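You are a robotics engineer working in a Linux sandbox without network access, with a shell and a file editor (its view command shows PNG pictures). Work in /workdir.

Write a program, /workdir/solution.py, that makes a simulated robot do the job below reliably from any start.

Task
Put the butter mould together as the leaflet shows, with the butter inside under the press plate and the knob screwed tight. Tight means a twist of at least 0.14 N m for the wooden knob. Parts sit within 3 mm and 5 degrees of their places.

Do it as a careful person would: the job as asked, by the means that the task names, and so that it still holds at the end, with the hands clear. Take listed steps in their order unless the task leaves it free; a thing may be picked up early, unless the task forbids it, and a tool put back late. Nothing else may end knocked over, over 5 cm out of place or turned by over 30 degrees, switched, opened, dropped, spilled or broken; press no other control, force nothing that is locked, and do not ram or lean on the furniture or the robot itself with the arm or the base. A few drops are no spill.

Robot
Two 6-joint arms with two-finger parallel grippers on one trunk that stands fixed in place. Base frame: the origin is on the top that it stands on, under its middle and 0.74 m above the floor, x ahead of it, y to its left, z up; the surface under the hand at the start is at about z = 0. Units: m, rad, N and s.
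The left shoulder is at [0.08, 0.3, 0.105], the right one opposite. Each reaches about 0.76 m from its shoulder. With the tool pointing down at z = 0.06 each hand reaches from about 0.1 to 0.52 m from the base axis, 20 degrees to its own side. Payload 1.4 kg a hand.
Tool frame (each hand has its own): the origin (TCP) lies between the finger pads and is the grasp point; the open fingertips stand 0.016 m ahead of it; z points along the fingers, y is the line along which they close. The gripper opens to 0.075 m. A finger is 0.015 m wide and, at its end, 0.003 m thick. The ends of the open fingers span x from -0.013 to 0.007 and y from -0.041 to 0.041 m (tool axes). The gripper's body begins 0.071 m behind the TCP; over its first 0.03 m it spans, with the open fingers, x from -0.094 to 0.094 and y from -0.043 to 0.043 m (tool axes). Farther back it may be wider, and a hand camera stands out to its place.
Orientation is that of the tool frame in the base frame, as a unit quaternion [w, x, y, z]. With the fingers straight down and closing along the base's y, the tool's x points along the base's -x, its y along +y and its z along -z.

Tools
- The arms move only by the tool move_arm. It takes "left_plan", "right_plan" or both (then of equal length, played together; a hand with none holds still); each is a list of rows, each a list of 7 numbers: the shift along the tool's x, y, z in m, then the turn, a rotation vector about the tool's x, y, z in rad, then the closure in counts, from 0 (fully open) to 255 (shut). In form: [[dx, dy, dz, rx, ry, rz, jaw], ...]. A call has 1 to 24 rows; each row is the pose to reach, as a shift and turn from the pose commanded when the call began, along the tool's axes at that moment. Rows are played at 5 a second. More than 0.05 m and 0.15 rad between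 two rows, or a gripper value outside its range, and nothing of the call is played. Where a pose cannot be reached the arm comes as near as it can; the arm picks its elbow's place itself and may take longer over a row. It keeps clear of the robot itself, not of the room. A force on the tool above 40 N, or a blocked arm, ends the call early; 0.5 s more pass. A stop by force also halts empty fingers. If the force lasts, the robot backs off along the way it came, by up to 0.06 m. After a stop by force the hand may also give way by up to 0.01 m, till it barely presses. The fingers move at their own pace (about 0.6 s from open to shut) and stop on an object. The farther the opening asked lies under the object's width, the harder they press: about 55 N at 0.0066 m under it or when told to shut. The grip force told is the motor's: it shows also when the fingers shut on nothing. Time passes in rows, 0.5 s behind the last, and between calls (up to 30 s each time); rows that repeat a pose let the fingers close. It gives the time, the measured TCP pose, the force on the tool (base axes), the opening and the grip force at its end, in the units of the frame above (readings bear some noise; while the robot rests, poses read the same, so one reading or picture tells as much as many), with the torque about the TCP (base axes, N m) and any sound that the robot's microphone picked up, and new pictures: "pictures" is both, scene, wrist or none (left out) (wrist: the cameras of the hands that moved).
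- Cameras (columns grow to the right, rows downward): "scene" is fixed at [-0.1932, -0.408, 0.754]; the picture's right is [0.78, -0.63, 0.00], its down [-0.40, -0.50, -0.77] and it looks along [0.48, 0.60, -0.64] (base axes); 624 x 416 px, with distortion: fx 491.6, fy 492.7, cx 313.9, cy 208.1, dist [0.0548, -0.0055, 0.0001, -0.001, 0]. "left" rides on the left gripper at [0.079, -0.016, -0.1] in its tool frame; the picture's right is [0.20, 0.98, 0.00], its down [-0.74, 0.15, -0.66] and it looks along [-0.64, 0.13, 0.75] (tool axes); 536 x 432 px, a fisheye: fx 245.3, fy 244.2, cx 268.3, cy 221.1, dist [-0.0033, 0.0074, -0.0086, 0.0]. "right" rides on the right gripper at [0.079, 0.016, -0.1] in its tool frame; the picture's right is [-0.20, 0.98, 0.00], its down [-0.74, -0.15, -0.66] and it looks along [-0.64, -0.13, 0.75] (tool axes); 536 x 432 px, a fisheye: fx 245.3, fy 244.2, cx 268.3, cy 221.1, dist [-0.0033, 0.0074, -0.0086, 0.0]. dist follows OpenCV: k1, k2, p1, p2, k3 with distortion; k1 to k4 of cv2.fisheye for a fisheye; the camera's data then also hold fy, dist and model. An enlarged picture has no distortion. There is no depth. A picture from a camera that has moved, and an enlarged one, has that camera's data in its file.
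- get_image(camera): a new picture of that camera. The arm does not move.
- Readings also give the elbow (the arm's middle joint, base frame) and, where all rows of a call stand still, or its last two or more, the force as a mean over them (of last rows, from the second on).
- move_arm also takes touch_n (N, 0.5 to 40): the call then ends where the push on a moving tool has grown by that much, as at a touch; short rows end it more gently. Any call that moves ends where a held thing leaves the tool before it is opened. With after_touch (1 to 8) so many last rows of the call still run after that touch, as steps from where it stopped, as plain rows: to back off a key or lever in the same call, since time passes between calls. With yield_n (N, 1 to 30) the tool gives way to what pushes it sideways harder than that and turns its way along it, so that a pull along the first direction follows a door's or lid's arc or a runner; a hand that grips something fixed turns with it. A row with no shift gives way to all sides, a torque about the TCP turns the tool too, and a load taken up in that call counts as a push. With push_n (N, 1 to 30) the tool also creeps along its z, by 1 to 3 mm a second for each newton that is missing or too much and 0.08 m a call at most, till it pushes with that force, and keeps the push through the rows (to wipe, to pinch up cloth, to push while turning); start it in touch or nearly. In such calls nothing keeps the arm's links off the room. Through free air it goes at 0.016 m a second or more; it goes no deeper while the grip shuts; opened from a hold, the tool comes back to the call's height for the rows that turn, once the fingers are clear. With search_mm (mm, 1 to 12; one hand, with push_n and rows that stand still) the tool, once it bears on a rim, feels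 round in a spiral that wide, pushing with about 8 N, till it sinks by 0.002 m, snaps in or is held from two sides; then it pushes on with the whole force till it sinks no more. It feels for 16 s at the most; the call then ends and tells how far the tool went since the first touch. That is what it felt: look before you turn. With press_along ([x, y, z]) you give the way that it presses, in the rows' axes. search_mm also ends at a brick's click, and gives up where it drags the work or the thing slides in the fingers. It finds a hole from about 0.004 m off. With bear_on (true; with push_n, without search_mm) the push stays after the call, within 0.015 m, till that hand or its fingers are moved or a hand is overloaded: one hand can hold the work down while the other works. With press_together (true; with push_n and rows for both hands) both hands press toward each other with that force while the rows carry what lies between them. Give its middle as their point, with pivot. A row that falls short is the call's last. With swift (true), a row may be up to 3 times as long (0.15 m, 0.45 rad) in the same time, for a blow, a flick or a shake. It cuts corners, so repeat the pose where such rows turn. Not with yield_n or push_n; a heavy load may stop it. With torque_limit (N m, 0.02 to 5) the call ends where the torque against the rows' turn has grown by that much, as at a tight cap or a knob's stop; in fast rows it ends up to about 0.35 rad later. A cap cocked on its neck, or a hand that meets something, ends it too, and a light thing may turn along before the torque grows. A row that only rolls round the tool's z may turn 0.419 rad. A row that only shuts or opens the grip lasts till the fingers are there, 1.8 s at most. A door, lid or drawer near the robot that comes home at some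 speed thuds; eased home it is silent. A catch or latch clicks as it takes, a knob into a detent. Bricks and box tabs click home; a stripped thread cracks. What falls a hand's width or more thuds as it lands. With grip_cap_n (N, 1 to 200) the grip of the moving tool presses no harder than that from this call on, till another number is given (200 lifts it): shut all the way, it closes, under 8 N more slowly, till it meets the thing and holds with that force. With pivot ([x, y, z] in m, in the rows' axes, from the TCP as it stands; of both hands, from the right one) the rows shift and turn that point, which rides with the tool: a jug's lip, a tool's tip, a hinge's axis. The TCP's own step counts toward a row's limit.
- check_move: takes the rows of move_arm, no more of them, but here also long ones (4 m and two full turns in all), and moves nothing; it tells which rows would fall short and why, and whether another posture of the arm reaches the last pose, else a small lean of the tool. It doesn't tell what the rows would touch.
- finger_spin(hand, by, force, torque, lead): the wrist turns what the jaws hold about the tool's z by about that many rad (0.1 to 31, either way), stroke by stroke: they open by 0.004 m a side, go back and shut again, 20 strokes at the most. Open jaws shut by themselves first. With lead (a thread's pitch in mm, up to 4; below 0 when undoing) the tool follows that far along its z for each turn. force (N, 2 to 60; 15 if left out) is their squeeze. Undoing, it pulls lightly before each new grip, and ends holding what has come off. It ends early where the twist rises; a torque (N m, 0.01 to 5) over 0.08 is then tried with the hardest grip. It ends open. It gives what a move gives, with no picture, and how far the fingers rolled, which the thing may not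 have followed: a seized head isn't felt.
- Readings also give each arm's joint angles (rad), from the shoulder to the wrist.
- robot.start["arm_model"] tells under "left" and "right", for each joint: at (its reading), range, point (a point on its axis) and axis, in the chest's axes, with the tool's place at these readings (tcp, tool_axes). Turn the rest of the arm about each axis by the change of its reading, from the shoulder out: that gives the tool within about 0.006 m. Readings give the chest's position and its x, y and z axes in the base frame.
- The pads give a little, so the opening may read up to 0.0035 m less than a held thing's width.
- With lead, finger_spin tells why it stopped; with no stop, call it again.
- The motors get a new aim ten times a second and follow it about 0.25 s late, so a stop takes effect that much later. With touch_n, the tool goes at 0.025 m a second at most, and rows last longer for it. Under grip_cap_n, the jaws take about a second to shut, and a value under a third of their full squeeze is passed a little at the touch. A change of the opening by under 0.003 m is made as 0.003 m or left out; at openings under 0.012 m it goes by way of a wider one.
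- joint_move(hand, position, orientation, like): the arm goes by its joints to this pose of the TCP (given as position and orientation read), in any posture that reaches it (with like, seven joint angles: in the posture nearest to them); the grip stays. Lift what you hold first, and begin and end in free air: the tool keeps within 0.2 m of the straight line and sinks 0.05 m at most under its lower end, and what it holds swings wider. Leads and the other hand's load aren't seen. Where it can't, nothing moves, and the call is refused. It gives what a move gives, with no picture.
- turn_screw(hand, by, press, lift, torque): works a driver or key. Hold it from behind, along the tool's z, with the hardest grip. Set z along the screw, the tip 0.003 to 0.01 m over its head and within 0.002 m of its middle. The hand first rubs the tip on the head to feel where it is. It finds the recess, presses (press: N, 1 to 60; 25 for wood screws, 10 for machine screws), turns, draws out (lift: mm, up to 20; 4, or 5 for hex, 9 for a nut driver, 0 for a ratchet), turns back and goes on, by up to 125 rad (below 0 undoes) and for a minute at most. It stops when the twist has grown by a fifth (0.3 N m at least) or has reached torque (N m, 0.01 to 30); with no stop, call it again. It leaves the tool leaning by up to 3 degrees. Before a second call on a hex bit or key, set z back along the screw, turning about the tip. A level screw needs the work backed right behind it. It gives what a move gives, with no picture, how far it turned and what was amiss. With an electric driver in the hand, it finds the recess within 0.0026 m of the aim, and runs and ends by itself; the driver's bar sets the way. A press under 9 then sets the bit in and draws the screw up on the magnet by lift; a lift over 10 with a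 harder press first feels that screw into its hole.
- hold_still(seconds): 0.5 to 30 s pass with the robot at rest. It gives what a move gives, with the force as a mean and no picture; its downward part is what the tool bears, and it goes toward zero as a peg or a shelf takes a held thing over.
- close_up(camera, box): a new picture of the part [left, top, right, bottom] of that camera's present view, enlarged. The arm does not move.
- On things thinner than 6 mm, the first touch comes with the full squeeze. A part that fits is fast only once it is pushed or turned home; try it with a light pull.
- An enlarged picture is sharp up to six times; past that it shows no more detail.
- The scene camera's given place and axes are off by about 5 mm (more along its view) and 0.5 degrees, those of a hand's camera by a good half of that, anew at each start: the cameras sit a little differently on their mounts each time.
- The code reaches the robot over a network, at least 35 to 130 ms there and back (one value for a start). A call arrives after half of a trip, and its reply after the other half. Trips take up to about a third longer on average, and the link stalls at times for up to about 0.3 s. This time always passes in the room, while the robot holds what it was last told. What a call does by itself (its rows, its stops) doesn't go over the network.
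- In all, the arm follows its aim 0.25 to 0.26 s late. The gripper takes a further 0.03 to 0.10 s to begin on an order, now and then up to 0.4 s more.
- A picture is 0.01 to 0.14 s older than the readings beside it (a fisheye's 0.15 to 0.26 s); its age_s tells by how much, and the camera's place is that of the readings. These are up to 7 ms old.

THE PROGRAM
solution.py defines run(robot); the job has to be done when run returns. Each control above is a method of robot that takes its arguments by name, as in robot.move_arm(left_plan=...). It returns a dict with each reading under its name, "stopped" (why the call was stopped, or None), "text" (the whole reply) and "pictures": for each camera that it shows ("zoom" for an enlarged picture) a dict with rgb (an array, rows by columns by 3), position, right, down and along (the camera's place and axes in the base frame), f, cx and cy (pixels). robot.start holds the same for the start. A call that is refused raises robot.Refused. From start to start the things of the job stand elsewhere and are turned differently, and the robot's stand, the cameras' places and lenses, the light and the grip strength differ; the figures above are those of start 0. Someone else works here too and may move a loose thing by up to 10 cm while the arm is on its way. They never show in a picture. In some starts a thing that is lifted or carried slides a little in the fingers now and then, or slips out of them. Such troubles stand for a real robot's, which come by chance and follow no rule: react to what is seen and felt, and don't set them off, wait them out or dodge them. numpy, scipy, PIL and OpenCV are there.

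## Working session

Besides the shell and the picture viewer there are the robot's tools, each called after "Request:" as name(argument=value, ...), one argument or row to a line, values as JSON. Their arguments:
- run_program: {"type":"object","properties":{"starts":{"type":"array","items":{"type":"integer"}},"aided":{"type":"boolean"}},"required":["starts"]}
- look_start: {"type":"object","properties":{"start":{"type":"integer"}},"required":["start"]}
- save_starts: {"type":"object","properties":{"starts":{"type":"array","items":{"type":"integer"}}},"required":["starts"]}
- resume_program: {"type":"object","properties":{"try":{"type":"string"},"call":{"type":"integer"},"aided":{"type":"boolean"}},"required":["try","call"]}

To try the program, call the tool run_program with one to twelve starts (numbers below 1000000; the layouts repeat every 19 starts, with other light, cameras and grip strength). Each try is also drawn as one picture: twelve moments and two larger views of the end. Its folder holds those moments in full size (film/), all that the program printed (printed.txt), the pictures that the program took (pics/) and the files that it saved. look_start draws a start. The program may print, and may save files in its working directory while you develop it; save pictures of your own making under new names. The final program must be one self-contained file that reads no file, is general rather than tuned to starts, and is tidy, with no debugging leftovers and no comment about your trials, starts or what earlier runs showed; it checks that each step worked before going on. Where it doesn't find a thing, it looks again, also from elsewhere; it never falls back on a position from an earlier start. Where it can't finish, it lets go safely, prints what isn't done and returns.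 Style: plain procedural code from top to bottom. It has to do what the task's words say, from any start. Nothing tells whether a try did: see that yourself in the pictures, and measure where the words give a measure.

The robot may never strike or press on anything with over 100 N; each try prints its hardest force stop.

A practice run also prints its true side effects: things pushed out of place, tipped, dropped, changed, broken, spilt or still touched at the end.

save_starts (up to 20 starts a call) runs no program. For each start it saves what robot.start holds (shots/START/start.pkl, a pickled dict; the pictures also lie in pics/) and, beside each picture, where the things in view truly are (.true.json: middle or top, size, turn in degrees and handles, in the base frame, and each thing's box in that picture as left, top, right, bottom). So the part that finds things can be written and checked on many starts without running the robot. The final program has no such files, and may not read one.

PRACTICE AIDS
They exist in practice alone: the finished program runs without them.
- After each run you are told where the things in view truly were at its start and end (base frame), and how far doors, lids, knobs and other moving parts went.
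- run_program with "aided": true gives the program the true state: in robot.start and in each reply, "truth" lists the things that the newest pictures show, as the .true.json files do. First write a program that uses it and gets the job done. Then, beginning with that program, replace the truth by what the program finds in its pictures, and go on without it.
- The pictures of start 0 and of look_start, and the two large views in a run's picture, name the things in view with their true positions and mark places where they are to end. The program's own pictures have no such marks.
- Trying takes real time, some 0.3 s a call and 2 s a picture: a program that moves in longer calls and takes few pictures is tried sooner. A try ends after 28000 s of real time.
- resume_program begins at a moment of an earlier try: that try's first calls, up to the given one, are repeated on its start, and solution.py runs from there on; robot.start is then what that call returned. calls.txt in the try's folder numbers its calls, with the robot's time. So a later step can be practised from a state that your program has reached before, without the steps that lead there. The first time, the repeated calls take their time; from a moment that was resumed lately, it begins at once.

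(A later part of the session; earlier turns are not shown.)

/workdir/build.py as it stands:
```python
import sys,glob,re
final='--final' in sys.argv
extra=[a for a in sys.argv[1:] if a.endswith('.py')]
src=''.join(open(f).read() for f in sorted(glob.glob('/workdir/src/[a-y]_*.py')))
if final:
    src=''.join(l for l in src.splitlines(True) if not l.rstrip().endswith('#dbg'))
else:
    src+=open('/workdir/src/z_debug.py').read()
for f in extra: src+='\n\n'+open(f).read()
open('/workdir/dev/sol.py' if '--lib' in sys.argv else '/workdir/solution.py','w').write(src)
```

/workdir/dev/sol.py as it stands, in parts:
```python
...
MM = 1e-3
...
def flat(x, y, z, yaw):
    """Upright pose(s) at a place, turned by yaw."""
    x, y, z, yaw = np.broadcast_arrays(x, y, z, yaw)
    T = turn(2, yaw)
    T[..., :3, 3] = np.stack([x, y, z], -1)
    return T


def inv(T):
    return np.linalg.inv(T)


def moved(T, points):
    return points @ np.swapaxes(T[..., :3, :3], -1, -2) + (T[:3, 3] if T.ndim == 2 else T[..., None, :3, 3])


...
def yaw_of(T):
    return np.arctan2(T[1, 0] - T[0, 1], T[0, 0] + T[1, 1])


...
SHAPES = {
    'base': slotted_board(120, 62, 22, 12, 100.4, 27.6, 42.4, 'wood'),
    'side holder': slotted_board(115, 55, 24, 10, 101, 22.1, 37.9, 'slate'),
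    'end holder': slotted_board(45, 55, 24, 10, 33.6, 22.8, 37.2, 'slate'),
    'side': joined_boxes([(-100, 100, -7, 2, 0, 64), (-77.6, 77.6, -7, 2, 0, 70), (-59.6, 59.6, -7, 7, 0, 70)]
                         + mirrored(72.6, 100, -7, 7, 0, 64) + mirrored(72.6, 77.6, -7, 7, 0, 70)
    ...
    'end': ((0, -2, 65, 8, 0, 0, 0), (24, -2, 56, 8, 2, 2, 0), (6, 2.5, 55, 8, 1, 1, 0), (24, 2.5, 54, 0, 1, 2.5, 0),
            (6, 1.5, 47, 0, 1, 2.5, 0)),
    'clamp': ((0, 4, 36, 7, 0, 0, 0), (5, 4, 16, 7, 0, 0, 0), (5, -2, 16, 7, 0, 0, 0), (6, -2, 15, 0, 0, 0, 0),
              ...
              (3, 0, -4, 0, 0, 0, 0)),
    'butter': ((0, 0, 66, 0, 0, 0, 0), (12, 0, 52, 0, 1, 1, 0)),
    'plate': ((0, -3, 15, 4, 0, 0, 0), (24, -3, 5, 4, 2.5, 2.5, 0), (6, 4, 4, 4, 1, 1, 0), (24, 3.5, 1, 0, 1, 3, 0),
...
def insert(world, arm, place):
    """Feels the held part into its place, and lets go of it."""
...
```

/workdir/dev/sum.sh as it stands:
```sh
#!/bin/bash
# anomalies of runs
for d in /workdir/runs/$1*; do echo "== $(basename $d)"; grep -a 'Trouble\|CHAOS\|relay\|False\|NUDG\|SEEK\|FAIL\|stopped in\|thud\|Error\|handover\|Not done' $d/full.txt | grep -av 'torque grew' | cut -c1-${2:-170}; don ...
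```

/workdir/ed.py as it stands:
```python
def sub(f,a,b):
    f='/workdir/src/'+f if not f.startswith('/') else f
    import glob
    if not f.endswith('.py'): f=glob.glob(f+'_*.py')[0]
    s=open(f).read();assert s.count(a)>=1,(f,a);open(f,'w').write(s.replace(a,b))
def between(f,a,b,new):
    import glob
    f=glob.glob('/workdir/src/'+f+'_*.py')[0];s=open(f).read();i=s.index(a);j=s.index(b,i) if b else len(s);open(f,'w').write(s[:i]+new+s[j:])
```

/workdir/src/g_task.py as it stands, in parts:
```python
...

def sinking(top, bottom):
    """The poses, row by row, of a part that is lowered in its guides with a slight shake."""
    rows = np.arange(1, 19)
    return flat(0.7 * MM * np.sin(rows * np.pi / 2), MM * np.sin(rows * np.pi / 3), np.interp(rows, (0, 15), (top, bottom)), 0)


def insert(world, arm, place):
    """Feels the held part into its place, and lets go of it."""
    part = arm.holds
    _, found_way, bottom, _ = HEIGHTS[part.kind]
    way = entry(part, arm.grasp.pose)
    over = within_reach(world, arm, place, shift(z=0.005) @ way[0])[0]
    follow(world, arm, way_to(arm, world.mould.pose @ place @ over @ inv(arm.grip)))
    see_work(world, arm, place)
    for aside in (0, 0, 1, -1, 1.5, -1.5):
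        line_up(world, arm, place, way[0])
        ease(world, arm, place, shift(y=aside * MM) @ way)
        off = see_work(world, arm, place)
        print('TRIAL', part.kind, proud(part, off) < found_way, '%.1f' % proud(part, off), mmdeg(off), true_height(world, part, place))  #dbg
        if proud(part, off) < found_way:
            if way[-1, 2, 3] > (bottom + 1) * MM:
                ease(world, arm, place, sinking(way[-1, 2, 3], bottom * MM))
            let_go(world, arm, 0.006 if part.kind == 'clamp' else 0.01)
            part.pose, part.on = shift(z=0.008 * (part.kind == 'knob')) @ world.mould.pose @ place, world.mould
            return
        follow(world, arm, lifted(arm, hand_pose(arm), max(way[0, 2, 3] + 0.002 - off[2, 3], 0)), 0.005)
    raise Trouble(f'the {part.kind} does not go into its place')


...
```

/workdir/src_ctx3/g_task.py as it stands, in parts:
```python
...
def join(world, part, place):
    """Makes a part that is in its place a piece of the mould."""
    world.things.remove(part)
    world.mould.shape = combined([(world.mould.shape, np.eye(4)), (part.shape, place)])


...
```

Request:
run_program(
  starts=[38,39,40,41,42,43],
)

```text
start 38: the program ran to its end; ended at 865 s after 441 calls; force stops 0; side effects: none; picture: runs/058_start38/film.png
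truly, at the start (base frame, m): mould base middle [0.387, 0.336, 0.011], turned 26.0 degrees; mould side middle [0.215, 0.617, 0.045], turned 66.0 degrees; mould end middle [0.447, 0.556, 0.04], turned -102.0 degrees; mould clamp middle [0.165, 0.265, 0.02], turned -169.0 degrees; mould side middle [0.269, 0.592, 0.045], turned 66.0 degrees; mould end middle [0.435, 0.497, 0.04], turned -102.0 degrees; mould clamp middle [0.536, -0.099, 0.02], turned -16.0 degrees; butter block middle [0.44, 0.036, 0.029], turned -90.0 degrees; press plate middle [0.373, -0.167, 0.016], turned 59.0 degrees; wooden knob middle [0.139, -0.062, 0.019], turned -21.0 degrees; leaflet middle [0.644, 0.272, 0.133], turned -88.0 degrees; end holder middle [0.441, 0.526, 0.012], turned -102.0 degrees; butter dish middle [0.44, 0.036, 0.005], turned -90.0 degrees; side holder middle [0.242, 0.605, 0.012], turned -114.0 degrees
truly, at the end (base frame, m): mould base middle [0.387, 0.336, 0.011], turned 26.0 degrees; mould side middle [0.372, 0.367, 0.047], turned -154.0 degrees; mould end middle [0.328, 0.306, 0.052], turned -154.0 degrees; mould clamp middle [0.311, 0.299, 0.072], turned 26.0 degrees; mould side middle [0.403, 0.305, 0.047], turned 26.0 degrees; mould end middle [0.448, 0.366, 0.052], turned -154.0 degrees; mould clamp middle [0.465, 0.374, 0.072], turned 26.0 degrees; press plate middle [0.389, 0.337, 0.088], turned -154.0 degrees; wooden knob middle [0.389, 0.337, 0.111], turned -2.0 degrees; side holder middle [0.242, 0.605, 0.012], turned -114.0 degrees; end holder middle [0.441, 0.527, 0.012], turned -102.0 degrees
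The mould is together and the knob is tight.

start 39: the program ran to its end; ended at 762 s after 395 calls; force stops 0; side effects: none; picture: runs/058_start39/film.png
truly, at the start (base frame, m): mould base middle [0.296, 0.056, 0.011], turned -70.0 degrees; mould side middle [0.192, 0.408, 0.045], turned 111.0 degrees; mould end middle [0.397, 0.32, 0.04], turned -57.0 degrees; mould clamp middle [0.444, 0.106, 0.02], turned -3.0 degrees; mould side middle [0.248, 0.43, 0.045], turned 111.0 degrees; mould end middle [0.429, 0.27, 0.04], turned -57.0 degrees; mould clamp middle [0.109, -0.09, 0.02], turned -102.0 degrees; butter block middle [0.469, -0.092, 0.029], turned -87.0 degrees; press plate middle [0.289, -0.313, 0.016], turned 14.0 degrees; wooden knob middle [0.471, -0.313, 0.019], turned -165.0 degrees; side holder middle [0.22, 0.419, 0.012], turned -69.0 degrees; butter dish middle [0.469, -0.092, 0.005], turned -87.0 degrees; end holder middle [0.413, 0.295, 0.012], turned -57.0 degrees; leaflet middle [0.651, 0.055, 0.133], turned -94.0 degrees; scrubbing brush middle [0.71, 0.573, 0.042], turned -96.0 degrees
truly, at the end (base frame, m): mould base middle [0.296, 0.056, 0.011], turned -70.0 degrees; mould side middle [0.329, 0.068, 0.047], turned 109.0 degrees; mould end middle [0.318, -0.006, 0.052], turned -70.0 degrees; mould clamp middle [0.268, 0.137, 0.072], turned 109.0 degrees; mould side middle [0.263, 0.045, 0.047], turned -71.0 degrees; mould end middle [0.274, 0.12, 0.052], turned -70.0 degrees; mould clamp middle [0.325, -0.024, 0.072], turned 109.0 degrees; butter block middle [0.297, 0.054, 0.047], turned -70.0 degrees; press plate middle [0.297, 0.056, 0.088], turned 110.0 degrees; wooden knob middle [0.297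, 0.056, 0.111], turned -122.0 degrees; side holder middle [0.22, 0.419, 0.012], turned -69.0 degrees; end holder middle [0.413, 0.295, 0.012], turned -57.0 degrees
The mould is together and the knob is tight.

start 40: the program ran to its end; ended at 748 s after 388 calls; force stops 0; side effects: none; picture: runs/058_start40/film.png
truly, at the start (base frame, m): mould base middle [0.228, 0.051, 0.011], turned -31.0 degrees; mould side middle [0.212, 0.358, 0.045], turned 81.0 degrees; mould end middle [0.47, 0.317, 0.04], turned -92.0 degrees; mould clamp middle [0.202, -0.151, 0.02], turned -173.0 degrees; mould side middle [0.271, 0.348, 0.045], turned 81.0 degrees; mould end middle [0.468, 0.257, 0.04], turned -92.0 degrees; mould clamp middle [0.244, -0.422, 0.02], turned -102.0 degrees; butter block middle [0.393, -0.167, 0.029], turned -95.0 degrees; press plate middle [0.274, -0.301, 0.016], turned -4.0 degrees; wooden knob middle [0.487, -0.272, 0.019], turned 109.0 degrees; end holder middle [0.469, 0.287, 0.012], turned -92.0 degrees; butter dish middle [0.393, -0.167, 0.005], turned -95.0 degrees; side holder middle [0.241, 0.353, 0.012], turned -99.0 degrees; scrubbing brush middle [0.66, 0.523, 0.042], turned -96.0 degrees; leaflet middle [0.616, -0.003, 0.133], turned -93.0 degrees
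truly, at the end (base frame, m): mould base middle [0.228, 0.051, 0.011], turned -31.0 degrees; mould side middle [0.21, 0.021, 0.047], turned -31.0 degrees; mould end middle [0.286, 0.018, 0.052], turned 149.0 degrees; mould clamp middle [0.301, 0.008, 0.072], turned 149.0 degrees; mould side middle [0.246, 0.081, 0.047], turned 149.0 degrees; mould end middle [0.171, 0.086, 0.052], turned 149.0 degrees; mould clamp middle [0.155, 0.095, 0.072], turned -31.0 degrees; butter block middle [0.226, 0.052, 0.047], turned 149.0 degrees; press plate middle [0.227, 0.052, 0.088], turned 149.0 degrees; wooden knob middle [0.227, 0.052, 0.111], turned 144.0 degrees; side holder middle [0.241, 0.353, 0.012], turned -99.0 degrees; end holder middle [0.469, 0.287, 0.012], turned -92.0 degrees; butter dish middle [0.393, -0.167, 0.005], turned -95.0 degrees
The mould is together and the knob is tight.

start 41: the program ran to its end; ended at 858 s after 428 calls; force stops 0; side effects: none; picture: runs/058_start41/film.png
truly, at the start (base frame, m): mould base middle [0.348, 0.376, 0.011], turned 175.0 degrees; mould side middle [0.262, 0.634, 0.045], turned 76.0 degrees; mould end middle [0.504, 0.566, 0.04], turned -100.0 degrees; mould clamp middle [0.347, 0.233, 0.02], turned 22.0 degrees; mould side middle [0.32, 0.62, 0.045], turned 76.0 degrees; mould end middle [0.494, 0.507, 0.04], turned -100.0 degrees; mould clamp middle [0.259, 0.198, 0.02], turned -132.0 degrees; butter block middle [0.401, 0.013, 0.029], turned -78.0 degrees; press plate middle [0.178, 0.024, 0.016], turned -8.0 degrees; wooden knob middle [0.512, 0.278, 0.019], turned -9.0 degrees; leaflet middle [0.657, 0.238, 0.133], turned -88.0 degrees; end holder middle [0.499, 0.537,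 0.012], turned -100.0 degrees; butter dish middle [0.401, 0.013, 0.005], turned -78.0 degrees; side holder middle [0.291, 0.627, 0.012], turned -104.0 degrees
truly, at the end (base frame, m): mould base middle [0.348, 0.376, 0.011], turned 175.0 degrees; mould side middle [0.352, 0.411, 0.047], turned 175.0 degrees; mould end middle [0.281, 0.382, 0.052], turned -6.0 degrees; mould clamp middle [0.263, 0.384, 0.072], turned 175.0 degrees; mould side middle [0.345, 0.341, 0.047], turned -5.0 degrees; mould end middle [0.414, 0.369, 0.052], turned -5.0 degrees; mould clamp middle [0.433, 0.368, 0.072], turned -5.0 degrees; butter block middle [0.345, 0.375, 0.047], turned -5.0 degrees; press plate middle [0.347, 0.376, 0.088], turned -5.0 degrees; wooden knob middle [0.347, 0.376, 0.111], turned -128.0 degrees; side holder middle [0.291, 0.627, 0.012], turned -104.0 degrees; end holder middle [0.499, 0.537, 0.012], turned -100.0 degrees
The mould is together and the knob is tight.

start 42: the program ran to its end; ended at 722 s after 383 calls; force stops 0; side effects: none; picture: runs/058_start42/film.png
truly, at the start (base frame, m): mould base middle [0.227, -0.047, 0.011], turned -173.0 degrees; mould side middle [0.184, 0.187, 0.045], turned 78.0 degrees; mould end middle [0.414, 0.203, 0.04], turned -65.0 degrees; mould clamp middle [0.335, -0.283, 0.02], turned -13.0 degrees; mould side middle [0.242, 0.175, 0.045], turned 78.0 degrees; mould end middle [0.439, 0.149, 0.04], turned -65.0 degrees; mould clamp middle [0.477, 0.02, 0.02], turned 27.0 degrees; butter block middle [0.459, -0.212, 0.029], turned -86.0 degrees; press plate middle [0.208, -0.364, 0.016], turned -137.0 degrees; wooden knob middle [0.555, -0.293, 0.019], turned 172.0 degrees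; butter dish middle [0.459, -0.212, 0.005], turned -86.0 degrees; end holder middle [0.427, 0.176, 0.012], turned -65.0 degrees; side holder middle [0.213, 0.181, 0.012], turned -102.0 degrees; leaflet middle [0.672, 0.049, 0.133], turned -91.0 degrees; scrubbing brush middle [0.71, 0.473, 0.042], turned -96.0 degrees
truly, at the end (base frame, m): mould base middle [0.226, -0.047, 0.011], turned -173.0 degrees; mould side middle [0.23, -0.082, 0.047], turned 7.0 degrees; mould end middle [0.291, -0.039, 0.052], turned -173.0 degrees; mould clamp middle [0.311, -0.037, 0.072], turned 7.0 degrees; mould side middle [0.222, -0.013, 0.047], turned -173.0 degrees; mould end middle [0.159, -0.055, 0.052], turned -173.0 degrees; mould clamp middle [0.141, -0.058, 0.072], turned 7.0 degrees; butter block middle [0.222, -0.048, 0.047], turned -173.0 degrees; press plate middle [0.226, -0.047, 0.088], turned -173.0 degrees; wooden knob middle [0.226, -0.047, 0.111], turned -143.0 degrees; side holder middle [0.213, 0.181, 0.012], turned -102.0 degrees; end holder middle [0.426, 0.176, 0.012], turned -65.0 degrees; butter dish middle [0.459, -0.212, 0.005], turned -86.0 degrees
The mould is together and the knob is tight.

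start 43: the program ran to its end; ended at 824 s after 427 calls; force stops 0; side effects: none; picture: runs/058_start43/film.png
truly, at the start (base frame, m): mould base middle [0.277, 0.307, 0.011], turned -157.0 degrees; mould side middle [0.193, 0.583, 0.045], turned 116.0 degrees; mould end middle [0.402, 0.558, 0.04], turned -55.0 degrees; mould clamp middle [0.164, 0.116, 0.02], turned 78.0 degrees; mould side middle [0.247, 0.609, 0.045], turned 116.0 degrees; mould end middle [0.436, 0.509, 0.04], turned -55.0 degrees; mould clamp middle [0.315, 0.109, 0.02], turned 128.0 degrees; butter block middle [0.45, 0.036, 0.029], turned -91.0 degrees; press plate middle [0.139, -0.089, 0.016], turned 15.0 degrees; wooden knob middle [0.324, -0.098, 0.019], turned 43.0 degrees; leaflet middle [0.639, 0.325, 0.133], turned -93.0 degrees; end holder middle [0.419, 0.534, 0.012], turned -55.0 degrees; butter dish middle [0.45, 0.036, 0.005], turned -91.0 degrees; side holder middle [0.22, 0.596, 0.012], turned -64.0 degrees
truly, at the end (base frame, m): mould base middle [0.276, 0.308, 0.011], turned -157.0 degrees; mould side middle [0.262, 0.34, 0.047], turned -158.0 degrees; mould end middle [0.214, 0.282, 0.052], turned -157.0 degrees; mould clamp middle [0.355, 0.34, 0.072], turned 22.0 degrees; mould side middle [0.289, 0.275, 0.047], turned 22.0 degrees; mould end middle [0.337, 0.333, 0.052], turned -157.0 degrees; mould clamp middle [0.197, 0.275, 0.072], turned 22.0 degrees; press plate middle [0.275, 0.307, 0.088], turned 22.0 degrees; wooden knob middle [0.275, 0.307, 0.111], turned -158.0 degrees; side holder middle [0.22, 0.596, 0.012], turned -64.0 degrees; end holder middle [0.419, 0.534, 0.012], turned -55.0 degrees
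The mould is together and the knob is tight.
```

```bash
cd /workdir && dev/sum.sh 058 | head -60; ls runs/058_start38 | grep -v '^[vk][0-9]'; cat runs/058_start38/printed.txt | tail; grep -a 'width\|turned' runs/058_start38/full.txt | tail -50
```

```text
== 058_start38
pick side left pitch 0.0 width 0.014 relay
Trouble: a move was stopped: the arm would meet the robot.
Trouble: a move was stopped: the arm would meet the robot.
pick clamp right pitch 0.4 width 0.014 relay
pick plate right pitch 0.0 width 0.054 relay
== 058_start39
== 058_start40
== 058_start41
pick side left pitch 0.1 width 0.014 relay
Trouble: the end is not where it was.
SEEK end 3 0.47 (0.50) [510.2 566.6   8.4] [-0. -0.  1.] None
SEEK end 3 0.60 (0.63) [506.8 566.3  10. ] [ 0. -0.  1.] None
== 058_start42
== 058_start43
TRIAL clamp False 7.3 [-1.5 -3.3  6.9  0.2  0.4  0.7] []
TRIAL clamp False 6.9 [-1.5 -2.7  6.6  0.3  0.3  0.3] []
TRIAL plate False 6.6 [-3.6 -1.4  4.7 -0.5 -1.6 -0.1] []
butter1.pkl
calls.txt
clamp1.pkl
clamp2.pkl
end1.pkl
end2.pkl
film
film.png
full.txt
knob1.pkl
pics
plate1.pkl
printed.txt
side1.pkl
side2.pkl
solution.py
survey.pkl
trouble174.pkl
trouble178.pkl
The mould is together and the knob is tight.
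pick side left pitch 0.0 width 0.014 
  width 0.0137 55.2
pick side left pitch 0.0 width 0.014 relay
  width 0.0135 55.2
pick side left pitch 0.0 width 0.014 
  width 0.0135 55.2
pick end left pitch 0.2 width 0.012 
  width 0.0111 54.7
pick end left pitch 0.2 width 0.012 
  width 0.0111 55.6
pick clamp left pitch 0.5 width 0.014 
pick clamp left pitch 0.3 width 0.014 
pick clamp left pitch 0.7 width 0.014 
  width 0.0133 54.9
pick clamp right pitch 0.4 width 0.014 relay
  width 0.0131 55.2
pick clamp left pitch 0.4 width 0.014 
  width 0.013 55.1
pick butter left pitch 0.2 width 0.05 
  width 0.048 4.1
pick plate right pitch 0.0 width 0.054 relay
  width 0.0533 55.2
pick plate left pitch 0.0 width 0.054 
  width 0.0533 55.2
pick knob left pitch 0.0 width 0.032 
  width 0.0299 55.2
  turned 24 0 6.8 [0.1, -0.1, 0.04]
  turned 24 0 6.2 [0.02, -0.08, -0.03]
  turned 24 0 5.5 [0.02, -0.06, 0.04]
  turned 24 0 4.9 [0.03, -0.06, 0.07]
  turned 24 0 4.3 [0.05, -0.07, 0.03]
  turned 24 0 3.7 [0.03, -0.01, 0.01]
  turned 24 0 3.0 [0.08, -0.07, 0.03]
  turned 24 0 2.4 [0.0, -0.06, 0.05]
  turned 24 0 1.8 [-0.02, -0.07, 0.05]
  turned 24 0 1.2 [0.01, -0.05, 0.05]
  turned 24 0 0.6 [0.0, -0.11, 0.05]
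  turned 24 0 0.0 [-0.03, -0.06, 0.03]
  turned 4 1 0.0 [0.03, -0.09, -0.02]
  turned 0 2 0.0 [0.08, -0.02, 0.01]
```

View /workdir/runs/058_start38/film.png

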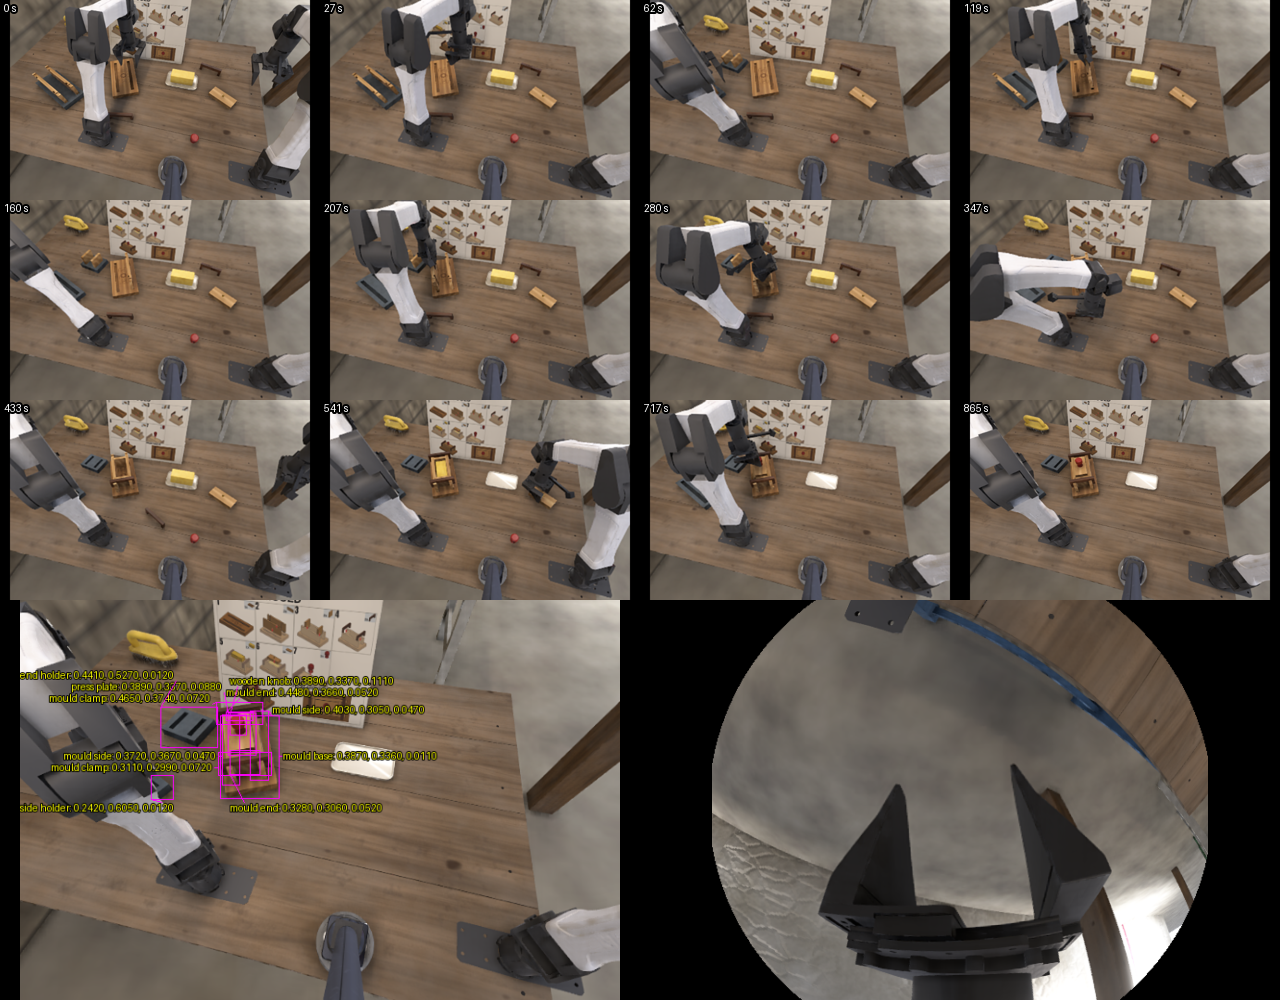

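```bash
cd /workdir && for d in runs/058_*; do echo == $d; awk '/CHECKPOINT butter1/,/CHECKPOINT plate1/' $d/full.txt | cut -c1-200; done; cat runs/058_start42/calls.txt | tail -5
```

```text
== runs/058_start38
CHECKPOINT butter1 254
pick butter left pitch 0.2 width 0.05 
  refit butter 0.70 0.52 246 [-3.  -1.2  0.4  0.2  1.3 -0.1]
  alike ['108']
  refit butter 0.61 0.47 283 [ 0.4 -0.1  1.7  0.3 -0.5  0. ]
  short [-2.2  0.2 -5.7  0.1  0.1 -0.2]  then [-2.2  0.2 -5.7  0.1  0.1 -0.2] skew 0.0
  width 0.048 4.1
  load 0.59  [-2.9  1.2 -1.6  0.   0.4 -0.1] mould 0.59 0.48 off [ 4.7 -0.2 60.9 -0.8 -1.1 -0.1] []
  load 0.58  [-2.9  1.2 -1.6  0.   0.3 -0.1] mould 0.55 0.41 off [ 2.3 -1.8 62.7 -0.6 -0.8  0. ] []
  load 0.58  [-2.9  1.2 -1.5  0.1  0.4 -0.1] mould 0.60 0.43 off [ 0.2 -0.1 65.2  0.  -0.1  0.1] []
  load 0.57  [-3.   1.2 -1.4 -0.   0.5 -0.1] mould 0.56 0.43 off [-0.5  0.1 51.6 -0.1 -0.1  0.1] []
TRIAL butter True 51.8 [-0.5  0.1 51.6 -0.1 -0.1  0.1] []
 mould 0.63 0.53
INSPECT butter 0.63 172 -0.1 [ 0.1  0.8 -0.4 -0.3 -0.2  0.1] []
CHECKPOINT plate1 287
== runs/058_start39
CHECKPOINT butter1 220
pick butter right pitch 0.3 width 0.05 
  refit butter 0.70 0.44 249 [ 3.9  1.  -0.2  0.2 -0.7  0.4]
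  alike ['112']
  refit butter 0.61 0.39 247 [-1.6 -0.8  0.6 -0.   0.1 -0.1]
  short [-0.9 -0.9 -1.   0.3 -0.3  0.1]  then [-0.9 -0.9 -1.   0.3 -0.3  0.1] skew 0.0
  width 0.0481 4.0
  load 0.59  [-0.5 -0.7  2.  -0.5 -1.6 -0.2] mould 0.58 0.49 off [-0.1  4.4 57.6  1.3  1.   0.5] []
  load 0.59  [-0.7 -0.8  2.2 -0.5 -1.3 -0.1] mould 0.59 0.52 off [-3.1  1.8 58.7  1.2  1.4  0.1] []
  load 0.54  [-0.5 -0.7  2.1 -0.5 -1.3 -0.1] mould 0.54 0.46 off [-2.8 -1.4 68.7 -0.2 -0.  -0.4] []
  load 0.62  [-1.1 -0.8  2.3 -0.3 -1.5 -0.1] mould 0.56 0.50 off [-0.4  0.9 47.5  0.5  0.3 -0. ] []
TRIAL butter True 48.0 [-0.4  0.9 47.5  0.5  0.3 -0. ] []
 mould 0.60 0.47
INSPECT butter 0.55 200 -1.4 [ 0.1  0.6 -2.2  0.   0.7 -0.3] []
CHECKPOINT plate1 251
== runs/058_start40
CHECKPOINT butter1 217
pick butter right pitch 0.1 width 0.05 
  refit butter 0.64 0.52 263 [1.9 0.8 0.7 0.9 0.1 0.1]
  alike ['103']
  refit butter 0.64 0.49 258 [ 0.9 -0.2 -0.6 -0.2  0.1  0. ]
  short [-1.3 -0.3  0.6  0.3 -0.1  0.1]  then [-1.3 -0.3  0.6  0.3 -0.1  0.1] skew 0.0
  width 0.0479 4.3
  load 0.58 SLID(0.59) [ 2.2 -0.5  2.1 -0.  -4.9 -0. ] mould 0.58 0.55 off [ 4.7  0.4 63.8 -1.1 -5.6  0.1] []
  load 0.46  [ 2.2 -0.3  2.  -0.1 -4.  -0.3] mould 0.51 0.42 off [ 1.1 -1.5 57.2 -0.9 -0.   0.2] []
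  load 0.58 SLID(0.46) [ 2.2 -0.4  2.1  0.1 -4.8 -0.2] mould 0.54 0.47 off [-0.4  0.  67.4 -0.  -0.7  0.2] []
  load 0.43  [-1.7  0.5  1.4  0.   0.5  0.1] mould 0.53 0.42 off [-0.4 -0.2 50.2 -0.2  5.2 -0.4] []
TRIAL butter True 55.4 [-0.4 -0.2 50.2 -0.2  5.2 -0.4] []
 mould 0.59 0.57
INSPECT butter 0.40 222 -1.9 [-0.1 -1.5 -2.   0.   0.  -0. ] []
CHECKPOINT plate1 248
== runs/058_start41
CHECKPOINT butter1 257
pick butter left pitch 0.2 width 0.05 
  refit butter 0.52 0.35 245 [-1.8 -0.3  0.6  0.5  0.7 -0.3]
  alike ['67']
  refit butter 0.50 0.32 248 [ 0.  -0.3 -0.1  0.  -0.  -0. ]
  short [ 1.4  0.6  0.9 -0.  -0.   0.1]  then [ 1.4  0.6  0.9 -0.  -0.   0.1] skew 0.0
  width 0.048 4.0
  load 0.54 SLID(0.58) [ 2.4  1.2  2.9  0.5 -1.6  0.3] mould 0.48 0.45 off [ 1.9  3.6 64.8  0.3  0.5 -0.9] []
  load 0.54 SLID(0.55) [ 2.4  1.1  2.9  0.6 -1.7  0.4] mould 0.45 0.40 off [ 1.9  0.3 61.8  0.5 -1.1  0.2] []
  load 0.54 SLID(0.56) [ 2.2  1.1  3.1  0.7 -1.4  0.4] mould 0.46 0.42 off [ 1.4  0.2 65.4  0.1 -0.7 -0.1] []
  load 0.57  [1.3 1.1 4.2 0.3 0.2 0.2] mould 0.40 0.37 off [-0.2 -0.3 50.8 -0.2 -1.5  0.1] []
TRIAL butter True 52.3 [-0.2 -0.3 50.8 -0.2 -1.5  0.1] []
 mould 0.52 0.39
INSPECT butter 0.52 172 -1.9 [ 0.2 -0.4 -2.1 -0.4  0.   0.1] []
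CHECKPOINT plate1 288
== runs/058_start42
CHECKPOINT butter1 217
pick butter right pitch 0.1 width 0.05 
  refit butter 0.75 0.42 241 [ 1.9  1.8 -0.   0.3 -0.5  0.1]
  alike ['120']
  refit butter 0.67 0.50 279 [ 0.4 -0.5  0.3 -0.1  0.4  0. ]
  short [ 0.  -1.4  2.6 -0.1  0.2  0. ]  then [-0.9  0.8  1.7 -0.3  0.  -0.1] skew 0.0
  width 0.048 3.9
  load 0.63  [-0.6 -0.8  6.4 -0.   0.4 -0. ] mould 0.55 0.50 off [-2.9 -1.6 62.2 -0.7  0.5 -0.2] []
  load 0.65 SLID(0.49) [-0.6 -0.7  6.6 -0.   0.5 -0.2] mould 0.57 0.55 off [-0.1 -2.2 60.8 -0.7  0.5  0.1] []
  load 0.64  [-0.6 -0.7  6.7 -0.1  0.5 -0.2] mould 0.59 0.51 off [-0.3  0.5 66.  -0.   0.3  0.2] []
  load 0.64  [-0.5 -0.7  6.5 -0.1  0.5 -0.2] mould 0.57 0.56 off [-0.4  0.1 51.8  0.1 -0.2 -0.2] []
TRIAL butter True 52.0 [-0.4  0.1 51.8  0.1 -0.2 -0.2] []
 mould 0.62 0.57
INSPECT butter 0.55 178 -0.8 [-0.3 -0.8 -1.1 -0.7  0.1 -0.2] []
CHECKPOINT plate1 248
== runs/058_start43
CHECKPOINT butter1 225
pick butter left pitch 0.2 width 0.05 
  refit butter 0.46 0.36 278 [-1.4  0.4  2.7  0.8  0.8  0.2]
  alike ['59']
  refit butter 0.52 0.50 280 [-0.6 -0.8  0.  -0.4  0.6  0.1]
  short [-1.1  2.9 -3.2 -1.  -1.2 -0.2]  then [-1.6  1.1 -3.9 -0.4 -0.5 -0.1] skew 0.0
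  width 0.048 3.7
  load 0.45 SLID(0.41) [ 0.3  1.4 -1.4  0.9 -1.9 -0.1] mould 0.46 0.43 off [ 5.   1.2 64.9 -0.5 -0.6 -0.7] []
  load 0.40  [-0.3  0.7 -2.6  0.2 -0.1 -0. ] mould 0.46 0.39 off [ 3.  -1.2 63.5 -1.1 -2.7  0.1] []
  load 0.43  [ 0.2  1.4 -1.3  0.9 -1.6 -0.3] mould 0.47 0.37 off [-0.9 -0.8 65.2  0.5  1.   0.3] []
  load 0.53  [-1.   1.5 -1.1 -0.  -0.4 -0.1] mould 0.43 0.33 off [ 0.3 -1.1 51.5 -0.9 -1.4 -0.1] []
TRIAL butter True 53.2 [ 0.3 -1.1 51.5 -0.9 -1.4 -0.1] []
 mould 0.51 0.43
INSPECT butter 0.52 173 -0.8 [-0.1  0.7 -1.  -0.1  0.1  0.2] []
CHECKPOINT plate1 258
379 712.7 s get_image
380 712.8 s close_up
381 712.9 s close_up
382 719.4 s move_arm
383 721.7 s move_arm
```

View /workdir/start0/pics/000_scene.png

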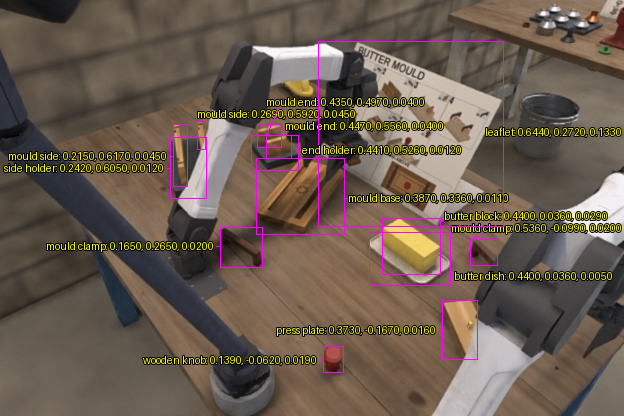

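```bash
cd /workdir; cat shots/0/pics/*scene*.true.json | head -c 3000
```

```text
{"time_s": 0.0, "things": [{"name": "mould base", "centre": [0.387, 0.336, 0.011], "size": [0.24, 0.124, 0.022], "yaw": 26.0, "tilt": 0, "foot_top_z": [0.0, 0.022], "box": [256, 158, 344, 234]}, {"name": "mould side", "centre": [0.215, 0.617, 0.045], "size": [0.2, 0.014, 0.07], "yaw": 66.0, "tilt": 0, "foot_top_z": [0.01, 0.08], "box": [173, 124, 187, 186]}, {"name": "mould end", "centre": [0.447, 0.556, 0.04], "size": [0.012, 0.065, 0.06], "yaw": -102.0, "tilt": 0, "foot_top_z": [0.01, 0.07], "box": [257, 124, 281, 147]}, {"name": "mould clamp", "centre": [0.165, 0.265, 0.02], "size": [0.014, 0.11, 0.04], "yaw": -169.0, "tilt": 0, "foot_top_z": [0.0, 0.04], "box": [220, 227, 262, 267]}, {"name": "mould side", "centre": [0.269, 0.592, 0.045], "size": [0.2, 0.014, 0.07], "yaw": 66.0, "tilt": 0, "foot_top_z": [0.01, 0.08], "box": [197, 121, 205, 149]}, {"name": "mould end", "centre": [0.435, 0.497, 0.04], "size": [0.012, 0.065, 0.06], "yaw": -102.0, "tilt": 0, "foot_top_z": [0.01, 0.07], "box": [266, 135, 291, 158]}, {"name": "mould clamp", "centre": [0.536, -0.099, 0.02], "size": [0.014, 0.11, 0.04], "yaw": -16.0, "tilt": 0, "foot_top_z": [0.0, 0.04], "box": [470, 239, 497, 265]}, {"name": "butter block", "centre": [0.44, 0.036, 0.029], "size": [0.114, 0.05, 0.05], "yaw": -90.0, "tilt": 0, "foot_top_z": [0.004, 0.054], "box": [382, 218, 440, 274]}, {"name": "press plate", "centre": [0.373, -0.167, 0.016], "size": [0.118, 0.054, 0.032], "yaw": 59.0, "tilt": 0, "foot_top_z": [0.0, 0.032], "box": [442, 300, 477, 359]}, {"name": "wooden knob", "centre": [0.139, -0.062, 0.019], "size": [0.032, 0.032, 0.038], "yaw": -21.0, "tilt": 0, "foot_top_z": [0.0, 0.038], "box": [323, 346, 343, 372]}, {"name":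 "leaflet", "centre": [0.644, 0.272, 0.133], "size": [0.42, 0.193, 0.265], "yaw": -88.0, "tilt": 0, "foot_top_z": [0.0, 0.265], "box": [318, 41, 503, 226]}, {"name": "end holder", "centre": [0.441, 0.526, 0.012], "size": [0.11, 0.09, 0.024], "yaw": -102.0, "tilt": 0, "foot_top_z": [0.0, 0.024], "box": [251, 135, 298, 170]}, {"name": "butter dish", "centre": [0.44, 0.036, 0.005], "size": [0.16, 0.1, 0.009], "yaw": -90.0, "tilt": 0, "foot_top_z": [0.0, 0.009], "box": [369, 232, 450, 285]}, {"name": "side holder", "centre": [0.242, 0.605, 0.012], "size": [0.23, 0.11, 0.024], "yaw": -114.0, "tilt": 0, "foot_top_z": [0.0, 0.024], "box": [170, 137, 206, 198]}]}
```

```bash
cd /workdir && python3 build.py --lib && cat > dev/t_bias.py <<'EOF'
import sys,glob,pickle,os
sys.path.insert(0,'/workdir/dev')
from sol import *
import sol
sys.modules['solution']=sol
kind=sys.argv[1]
def rel(truth,name,place):
    b=[t for t in truth if t['name']=='mould base'];p=[t for t in truth if name in t['name'] and 'dish' not in t['name'] and 'holder' not in t['name']]
    return b,p
for d in sorted(glob.glob('/workdir/runs/0[3-5]*')):
    out=[]
    for f in sorted(glob.glob(d+'/k*_work.pkl')+glob.glob(d+'/k*_insp.pkl')):
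        try: view,k,shape,M,place,P,truth=pickle.load(open(f,'rb'))
        except Exception as e: continue
        if k!=kind or not truth: continue
        b,p=rel(truth,kind,place)
        if not b or not p: continue
        b=b[0];yaw=np.radians(b['yaw']);
        if np.cos(yaw-yaw_of(M))<0: yaw+=np.pi
        B=flat(*b['centre'][:2],0,yaw)
        t=min(p,key=lambda t:np.linalg.norm(t['centre']-P[:3,3]))
        true=moved(inv(B@place),np.array(t['centre']))-SHAPES[kind]['middle']
        seen=moved(inv(M@place)@P,SHAPES[kind]['middle'])-SHAPES[kind]['middle']
        cam=moved(inv(M@place),view['camera'][:3,3]);s=np.sign(cam[0])
        out.append((f[-8:-4],seen*1e3*(s,1,1),true*1e3*(s,1,1),t['tilt']))
    if out:
        print(os.path.basename(d),' | '.join('%s seen %s true %s t%s'%o for o in out[-2:]))
EOF
python3 dev/t_bias.py butter | cut -c1-220
```

```text
032_start16 work seen [ 1.3  0.2 50.1] true [ 3.9  2.1 60. ] t90 | insp seen [ 0. -0.  0.] true [ 2.   1.1 -1. ] t90
032_start18 work seen [-2.  -1.8 48.9] true [ 2.  -0.9 54. ] t0 | insp seen [-0. -0.  0.] true [4.  1.1 0. ] t0
040_start31 work seen [ 1.1  0.4 65.6] true [ 2.5 -1.3 67. ] t1 | work seen [-0.6 -1.4 53.7] true [ 1.5 -1.6 54. ] t2
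040_start32 work seen [ 1.2 -0.1 51.6] true [ 0.9 -1.1 54. ] t1 | insp seen [-0. -0.  0.] true [1.1 0.9 0. ] t0
040_start34 work seen [-0.9 -1.3 53.6] true [ 1.3 -0.6 56. ] t1 | insp seen [-0.  0. -0.] true [ 2.2 -0.3  0. ] t0
040_start35 work seen [ 0.5  0.  53.6] true [-0.  0. 57.] t3 | insp seen [ 0.  0. -0.] true [2.  0.9 0. ] t0
040_start37 work seen [ 0.3  0.1 66.2] true [ 2.   0.1 67. ] t1 | work seen [-0.5 -1.  51.7] true [ 1.  0. 52.] t2
051_start36 work seen [-0.1  1.  50. ] true [ 2.7  1.2 55. ] t0 | insp seen [-0. -0.  0.] true [2.7 1.2 0. ] t0
052_start31 work seen [-1.5 -0.7 51.4] true [ 1.5 -1.6 53. ] t1 | insp seen [-0.  0. -0.] true [ 2.5 -1.3  0. ] t0
053_start37 work seen [-1.9 -1.6 51.3] true [ 1. -1. 52.] t1 | insp seen [ 0. -0.  0.] true [3.  0.1 0. ] t0
```

```bash
cd /workdir && cat > /tmp/e1.py <<'EOF'
import sys; sys.path.insert(0,'/workdir')
from ed import *
sub('d',"""            (6, 1.5, 47, 0, 1, 2.5, 0)),""","""            (6, 1.5, 47, 0, 1, 2.5, 0), (1, 0, 47, 0, 0, 0, 0)),""")
sub('d',"""'butter': ((0, 0, 66, 0, 0, 0, 0), (12, 0, 52, 0, 1, 1, 0)),""","""'butter': ((0, -2.2, 66, 0, 0, 0, 0), (12, -2.2, 52, 0, 1, 1, 0)),  # its rounded end looks farther off than it is""")
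sub('g','''def sinking(top, bottom):
    """The poses, row by row, of a part that is lowered in its guides with a slight shake."""
    rows = np.arange(1, 19)
    return flat(0.7 * MM * np.sin(rows * np.pi / 2), MM * np.sin(rows * np.pi / 3), np.interp(rows, (0, 15), (top, bottom)), 0)
''','''def sinking(T, bottom):
    """The poses, row by row, of a part that is lowered in its guides from T with a slight shake."""
    rows = np.arange(1, 19)
    heights = np.interp(rows, (0, 15), (T[2, 3], bottom))
    return flat(T[0, 3] + 0.7 * MM * np.sin(rows * np.pi / 2), MM * np.sin(rows * np.pi / 3), heights, 0)
''')
sub('g',"sinking(way[-1, 2, 3], bottom * MM)","sinking(way[-1], bottom * MM)")
EOF
python3 /tmp/e1.py; awk '/CHECKPOINT end2/,/CHECKPOINT clamp2/' runs/058_start41/full.txt | cut -c1-200 | head -50; ls runs/058_start41/v*end* runs/058_start41/v*seek*| head -30
```

```text
CHECKPOINT end2 110
pick end left pitch 0.5 width 0.012 
  refit end holder 0.64 0.51 317 [-1.5 -0.2  0.9 -0.2 -0.   0.1]
  refit end 0.36 0.17 195 [-1.  -0.1 -0.6 -0.1  0.2 -0.4]
  alike ['21']
  refit end holder 0.64 0.51 329 [ 0.6 -0.7  0.2 -0.1  0.   0. ]
  refit end 0.38 0.21 194 [ 0.  -0.  -0.   0.1  0.   0.1]
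  refit end 0.10 0.03 173 [ 1.6  0.1 -1.4  0.1 -0.2  0.9]
Trouble: the end is not where it was.
CHECKPOINT trouble120 120
  search ['0.46', '0.42', '0.42', '0.41', '0.46', '0.43', '0.45', '0.44', '0.46', '0.42', '0.14', '0.22', '0.47']
SEEK end 3 0.47 (0.50) [510.2 566.6   8.4] [-0. -0.  1.] None
  search ['0.60', '0.59', '0.59', '0.44', '0.59', '0.47', '0.47', '0.60', '0.47', '0.59', '0.25', '0.23', '0.59']
SEEK end 3 0.60 (0.63) [506.8 566.3  10. ] [ 0. -0.  1.] None
pick end left pitch 0.5 width 0.012 
  refit end 0.38 0.20 188 [ 2.2 -0.4  0.3 -0.3 -0.5 -0.5]
  alike ['26', '21']
  refit end 0.31 0.16 170 [ 0.4  0.1  0.3 -0.1 -0.6 -0. ]
  short [-0.2  0.3  0.   0.1 -0.7 -0.2]  then [-0.2  0.3  0.   0.1 -0.7 -0.2] skew 0.0
  width 0.0112 50.5
  load 0.60  [-0.9  0.6 -1.5  0.3  0.5 -0.1] mould 0.53 0.43 off [-1.7  1.9 77.2 -0.2 -6.1  0.1] []
  load 0.63  [-0.8  0.6 -1.8  0.3  0.4 -0. ] mould 0.54 0.46 off [ 0.1  1.7 69.4 -0.1 -8.1 -0.6] []
  load 0.59  [-0.7  0.5 -1.9  0.2  0.3  0.2] mould 0.45 0.32 off [-1.2  0.  48.9 -0.2  0.3 -0.1] []
TRIAL end True 49.1 [-1.2  0.  48.9 -0.2  0.3 -0.1] []
 mould 0.53 0.44
INSPECT end 0.73 124 0.9 [ 0.  -0.5  0.8  0.4 -0.1  0.3] []
CHECKPOINT end1 165
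pick end left pitch 0.3 width 0.012 
  refit end holder 0.64 0.55 398 [-0.1  0.9 -0.4  0.3 -0.1 -0.2]
  refit end 0.37 0.18 192 [-1.8 -0.2 -1.3 -0.2  0.7 -0.3]
  alike ['24']
  refit end holder 0.64 0.54 396 [ 0.4 -0.7  0.2 -0.1  0.1  0.1]
  refit end 0.36 0.20 192 [ 0.5  0.1  0.5  0.1 -0.1  0.1]
  refit end 0.30 0.11 195 [ 0.1  0.1 -0.2  0.2 -0.1  0. ]
  short [-1.2 -0.4 -1.5  0.1  0.2  0. ]  then [-1.2 -0.4 -1.5  0.1  0.2  0. ] skew 0.0
  width 0.0112 51.4
  load 0.47  [-1.3  0.1 -2.5 -0.2  1.1  0.1] mould 0.51 0.37 off [-0.  -2.2 72.5  0.1  6.5 -0.2] []
  load 0.45  [-1.7  0.1 -2.1 -0.1  0.9  0.3] mould 0.47 0.37 off [-1.  -1.3 67.5  0.1  8.1 -0.4] []
  load 0.45  [-0.6  0.3 -3.1  0.1  1.4 -0.1] mould 0.44 0.35 off [ 4.2  1.1 50.2  0.9 -0.1  0.2] []
TRIAL end True 50.3 [ 4.2  1.1 50.2  0.9 -0.1  0.2] []
 mould 0.41 0.37
INSPECT end 0.67 122 -0.6 [-0.   0.9 -0.6 -0.3 -0.   0.3] []
CHECKPOINT clamp2 197
runs/058_start41/v017_refit_end h.jpg
runs/058_start41/v018_refit_end.jpg
runs/058_start41/v019_refit_end h.jpg
runs/058_start41/v020_refit_end.jpg
runs/058_start41/v021_refit_end.jpg
runs/058_start41/v022_seek_end.jpg
runs/058_start41/v022_seek_end.jpg
runs/058_start41/v023_seek_end.jpg
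runs/058_start41/v023_seek_end.jpg
runs/058_start41/v024_refit_end.jpg
runs/058_start41/v025_refit_end.jpg
runs/058_start41/v026_work_end.jpg
runs/058_start41/v027_work_end.jpg
runs/058_start41/v028_work_end.jpg
runs/058_start41/v029_insp_end.jpg
runs/058_start41/v030_refit_end h.jpg
runs/058_start41/v031_refit_end.jpg
runs/058_start41/v032_refit_end h.jpg
runs/058_start41/v033_refit_end.jpg
runs/058_start41/v034_refit_end.jpg
runs/058_start41/v035_work_end.jpg
runs/058_start41/v036_work_end.jpg
runs/058_start41/v037_work_end.jpg
runs/058_start41/v038_insp_end.jpg
```

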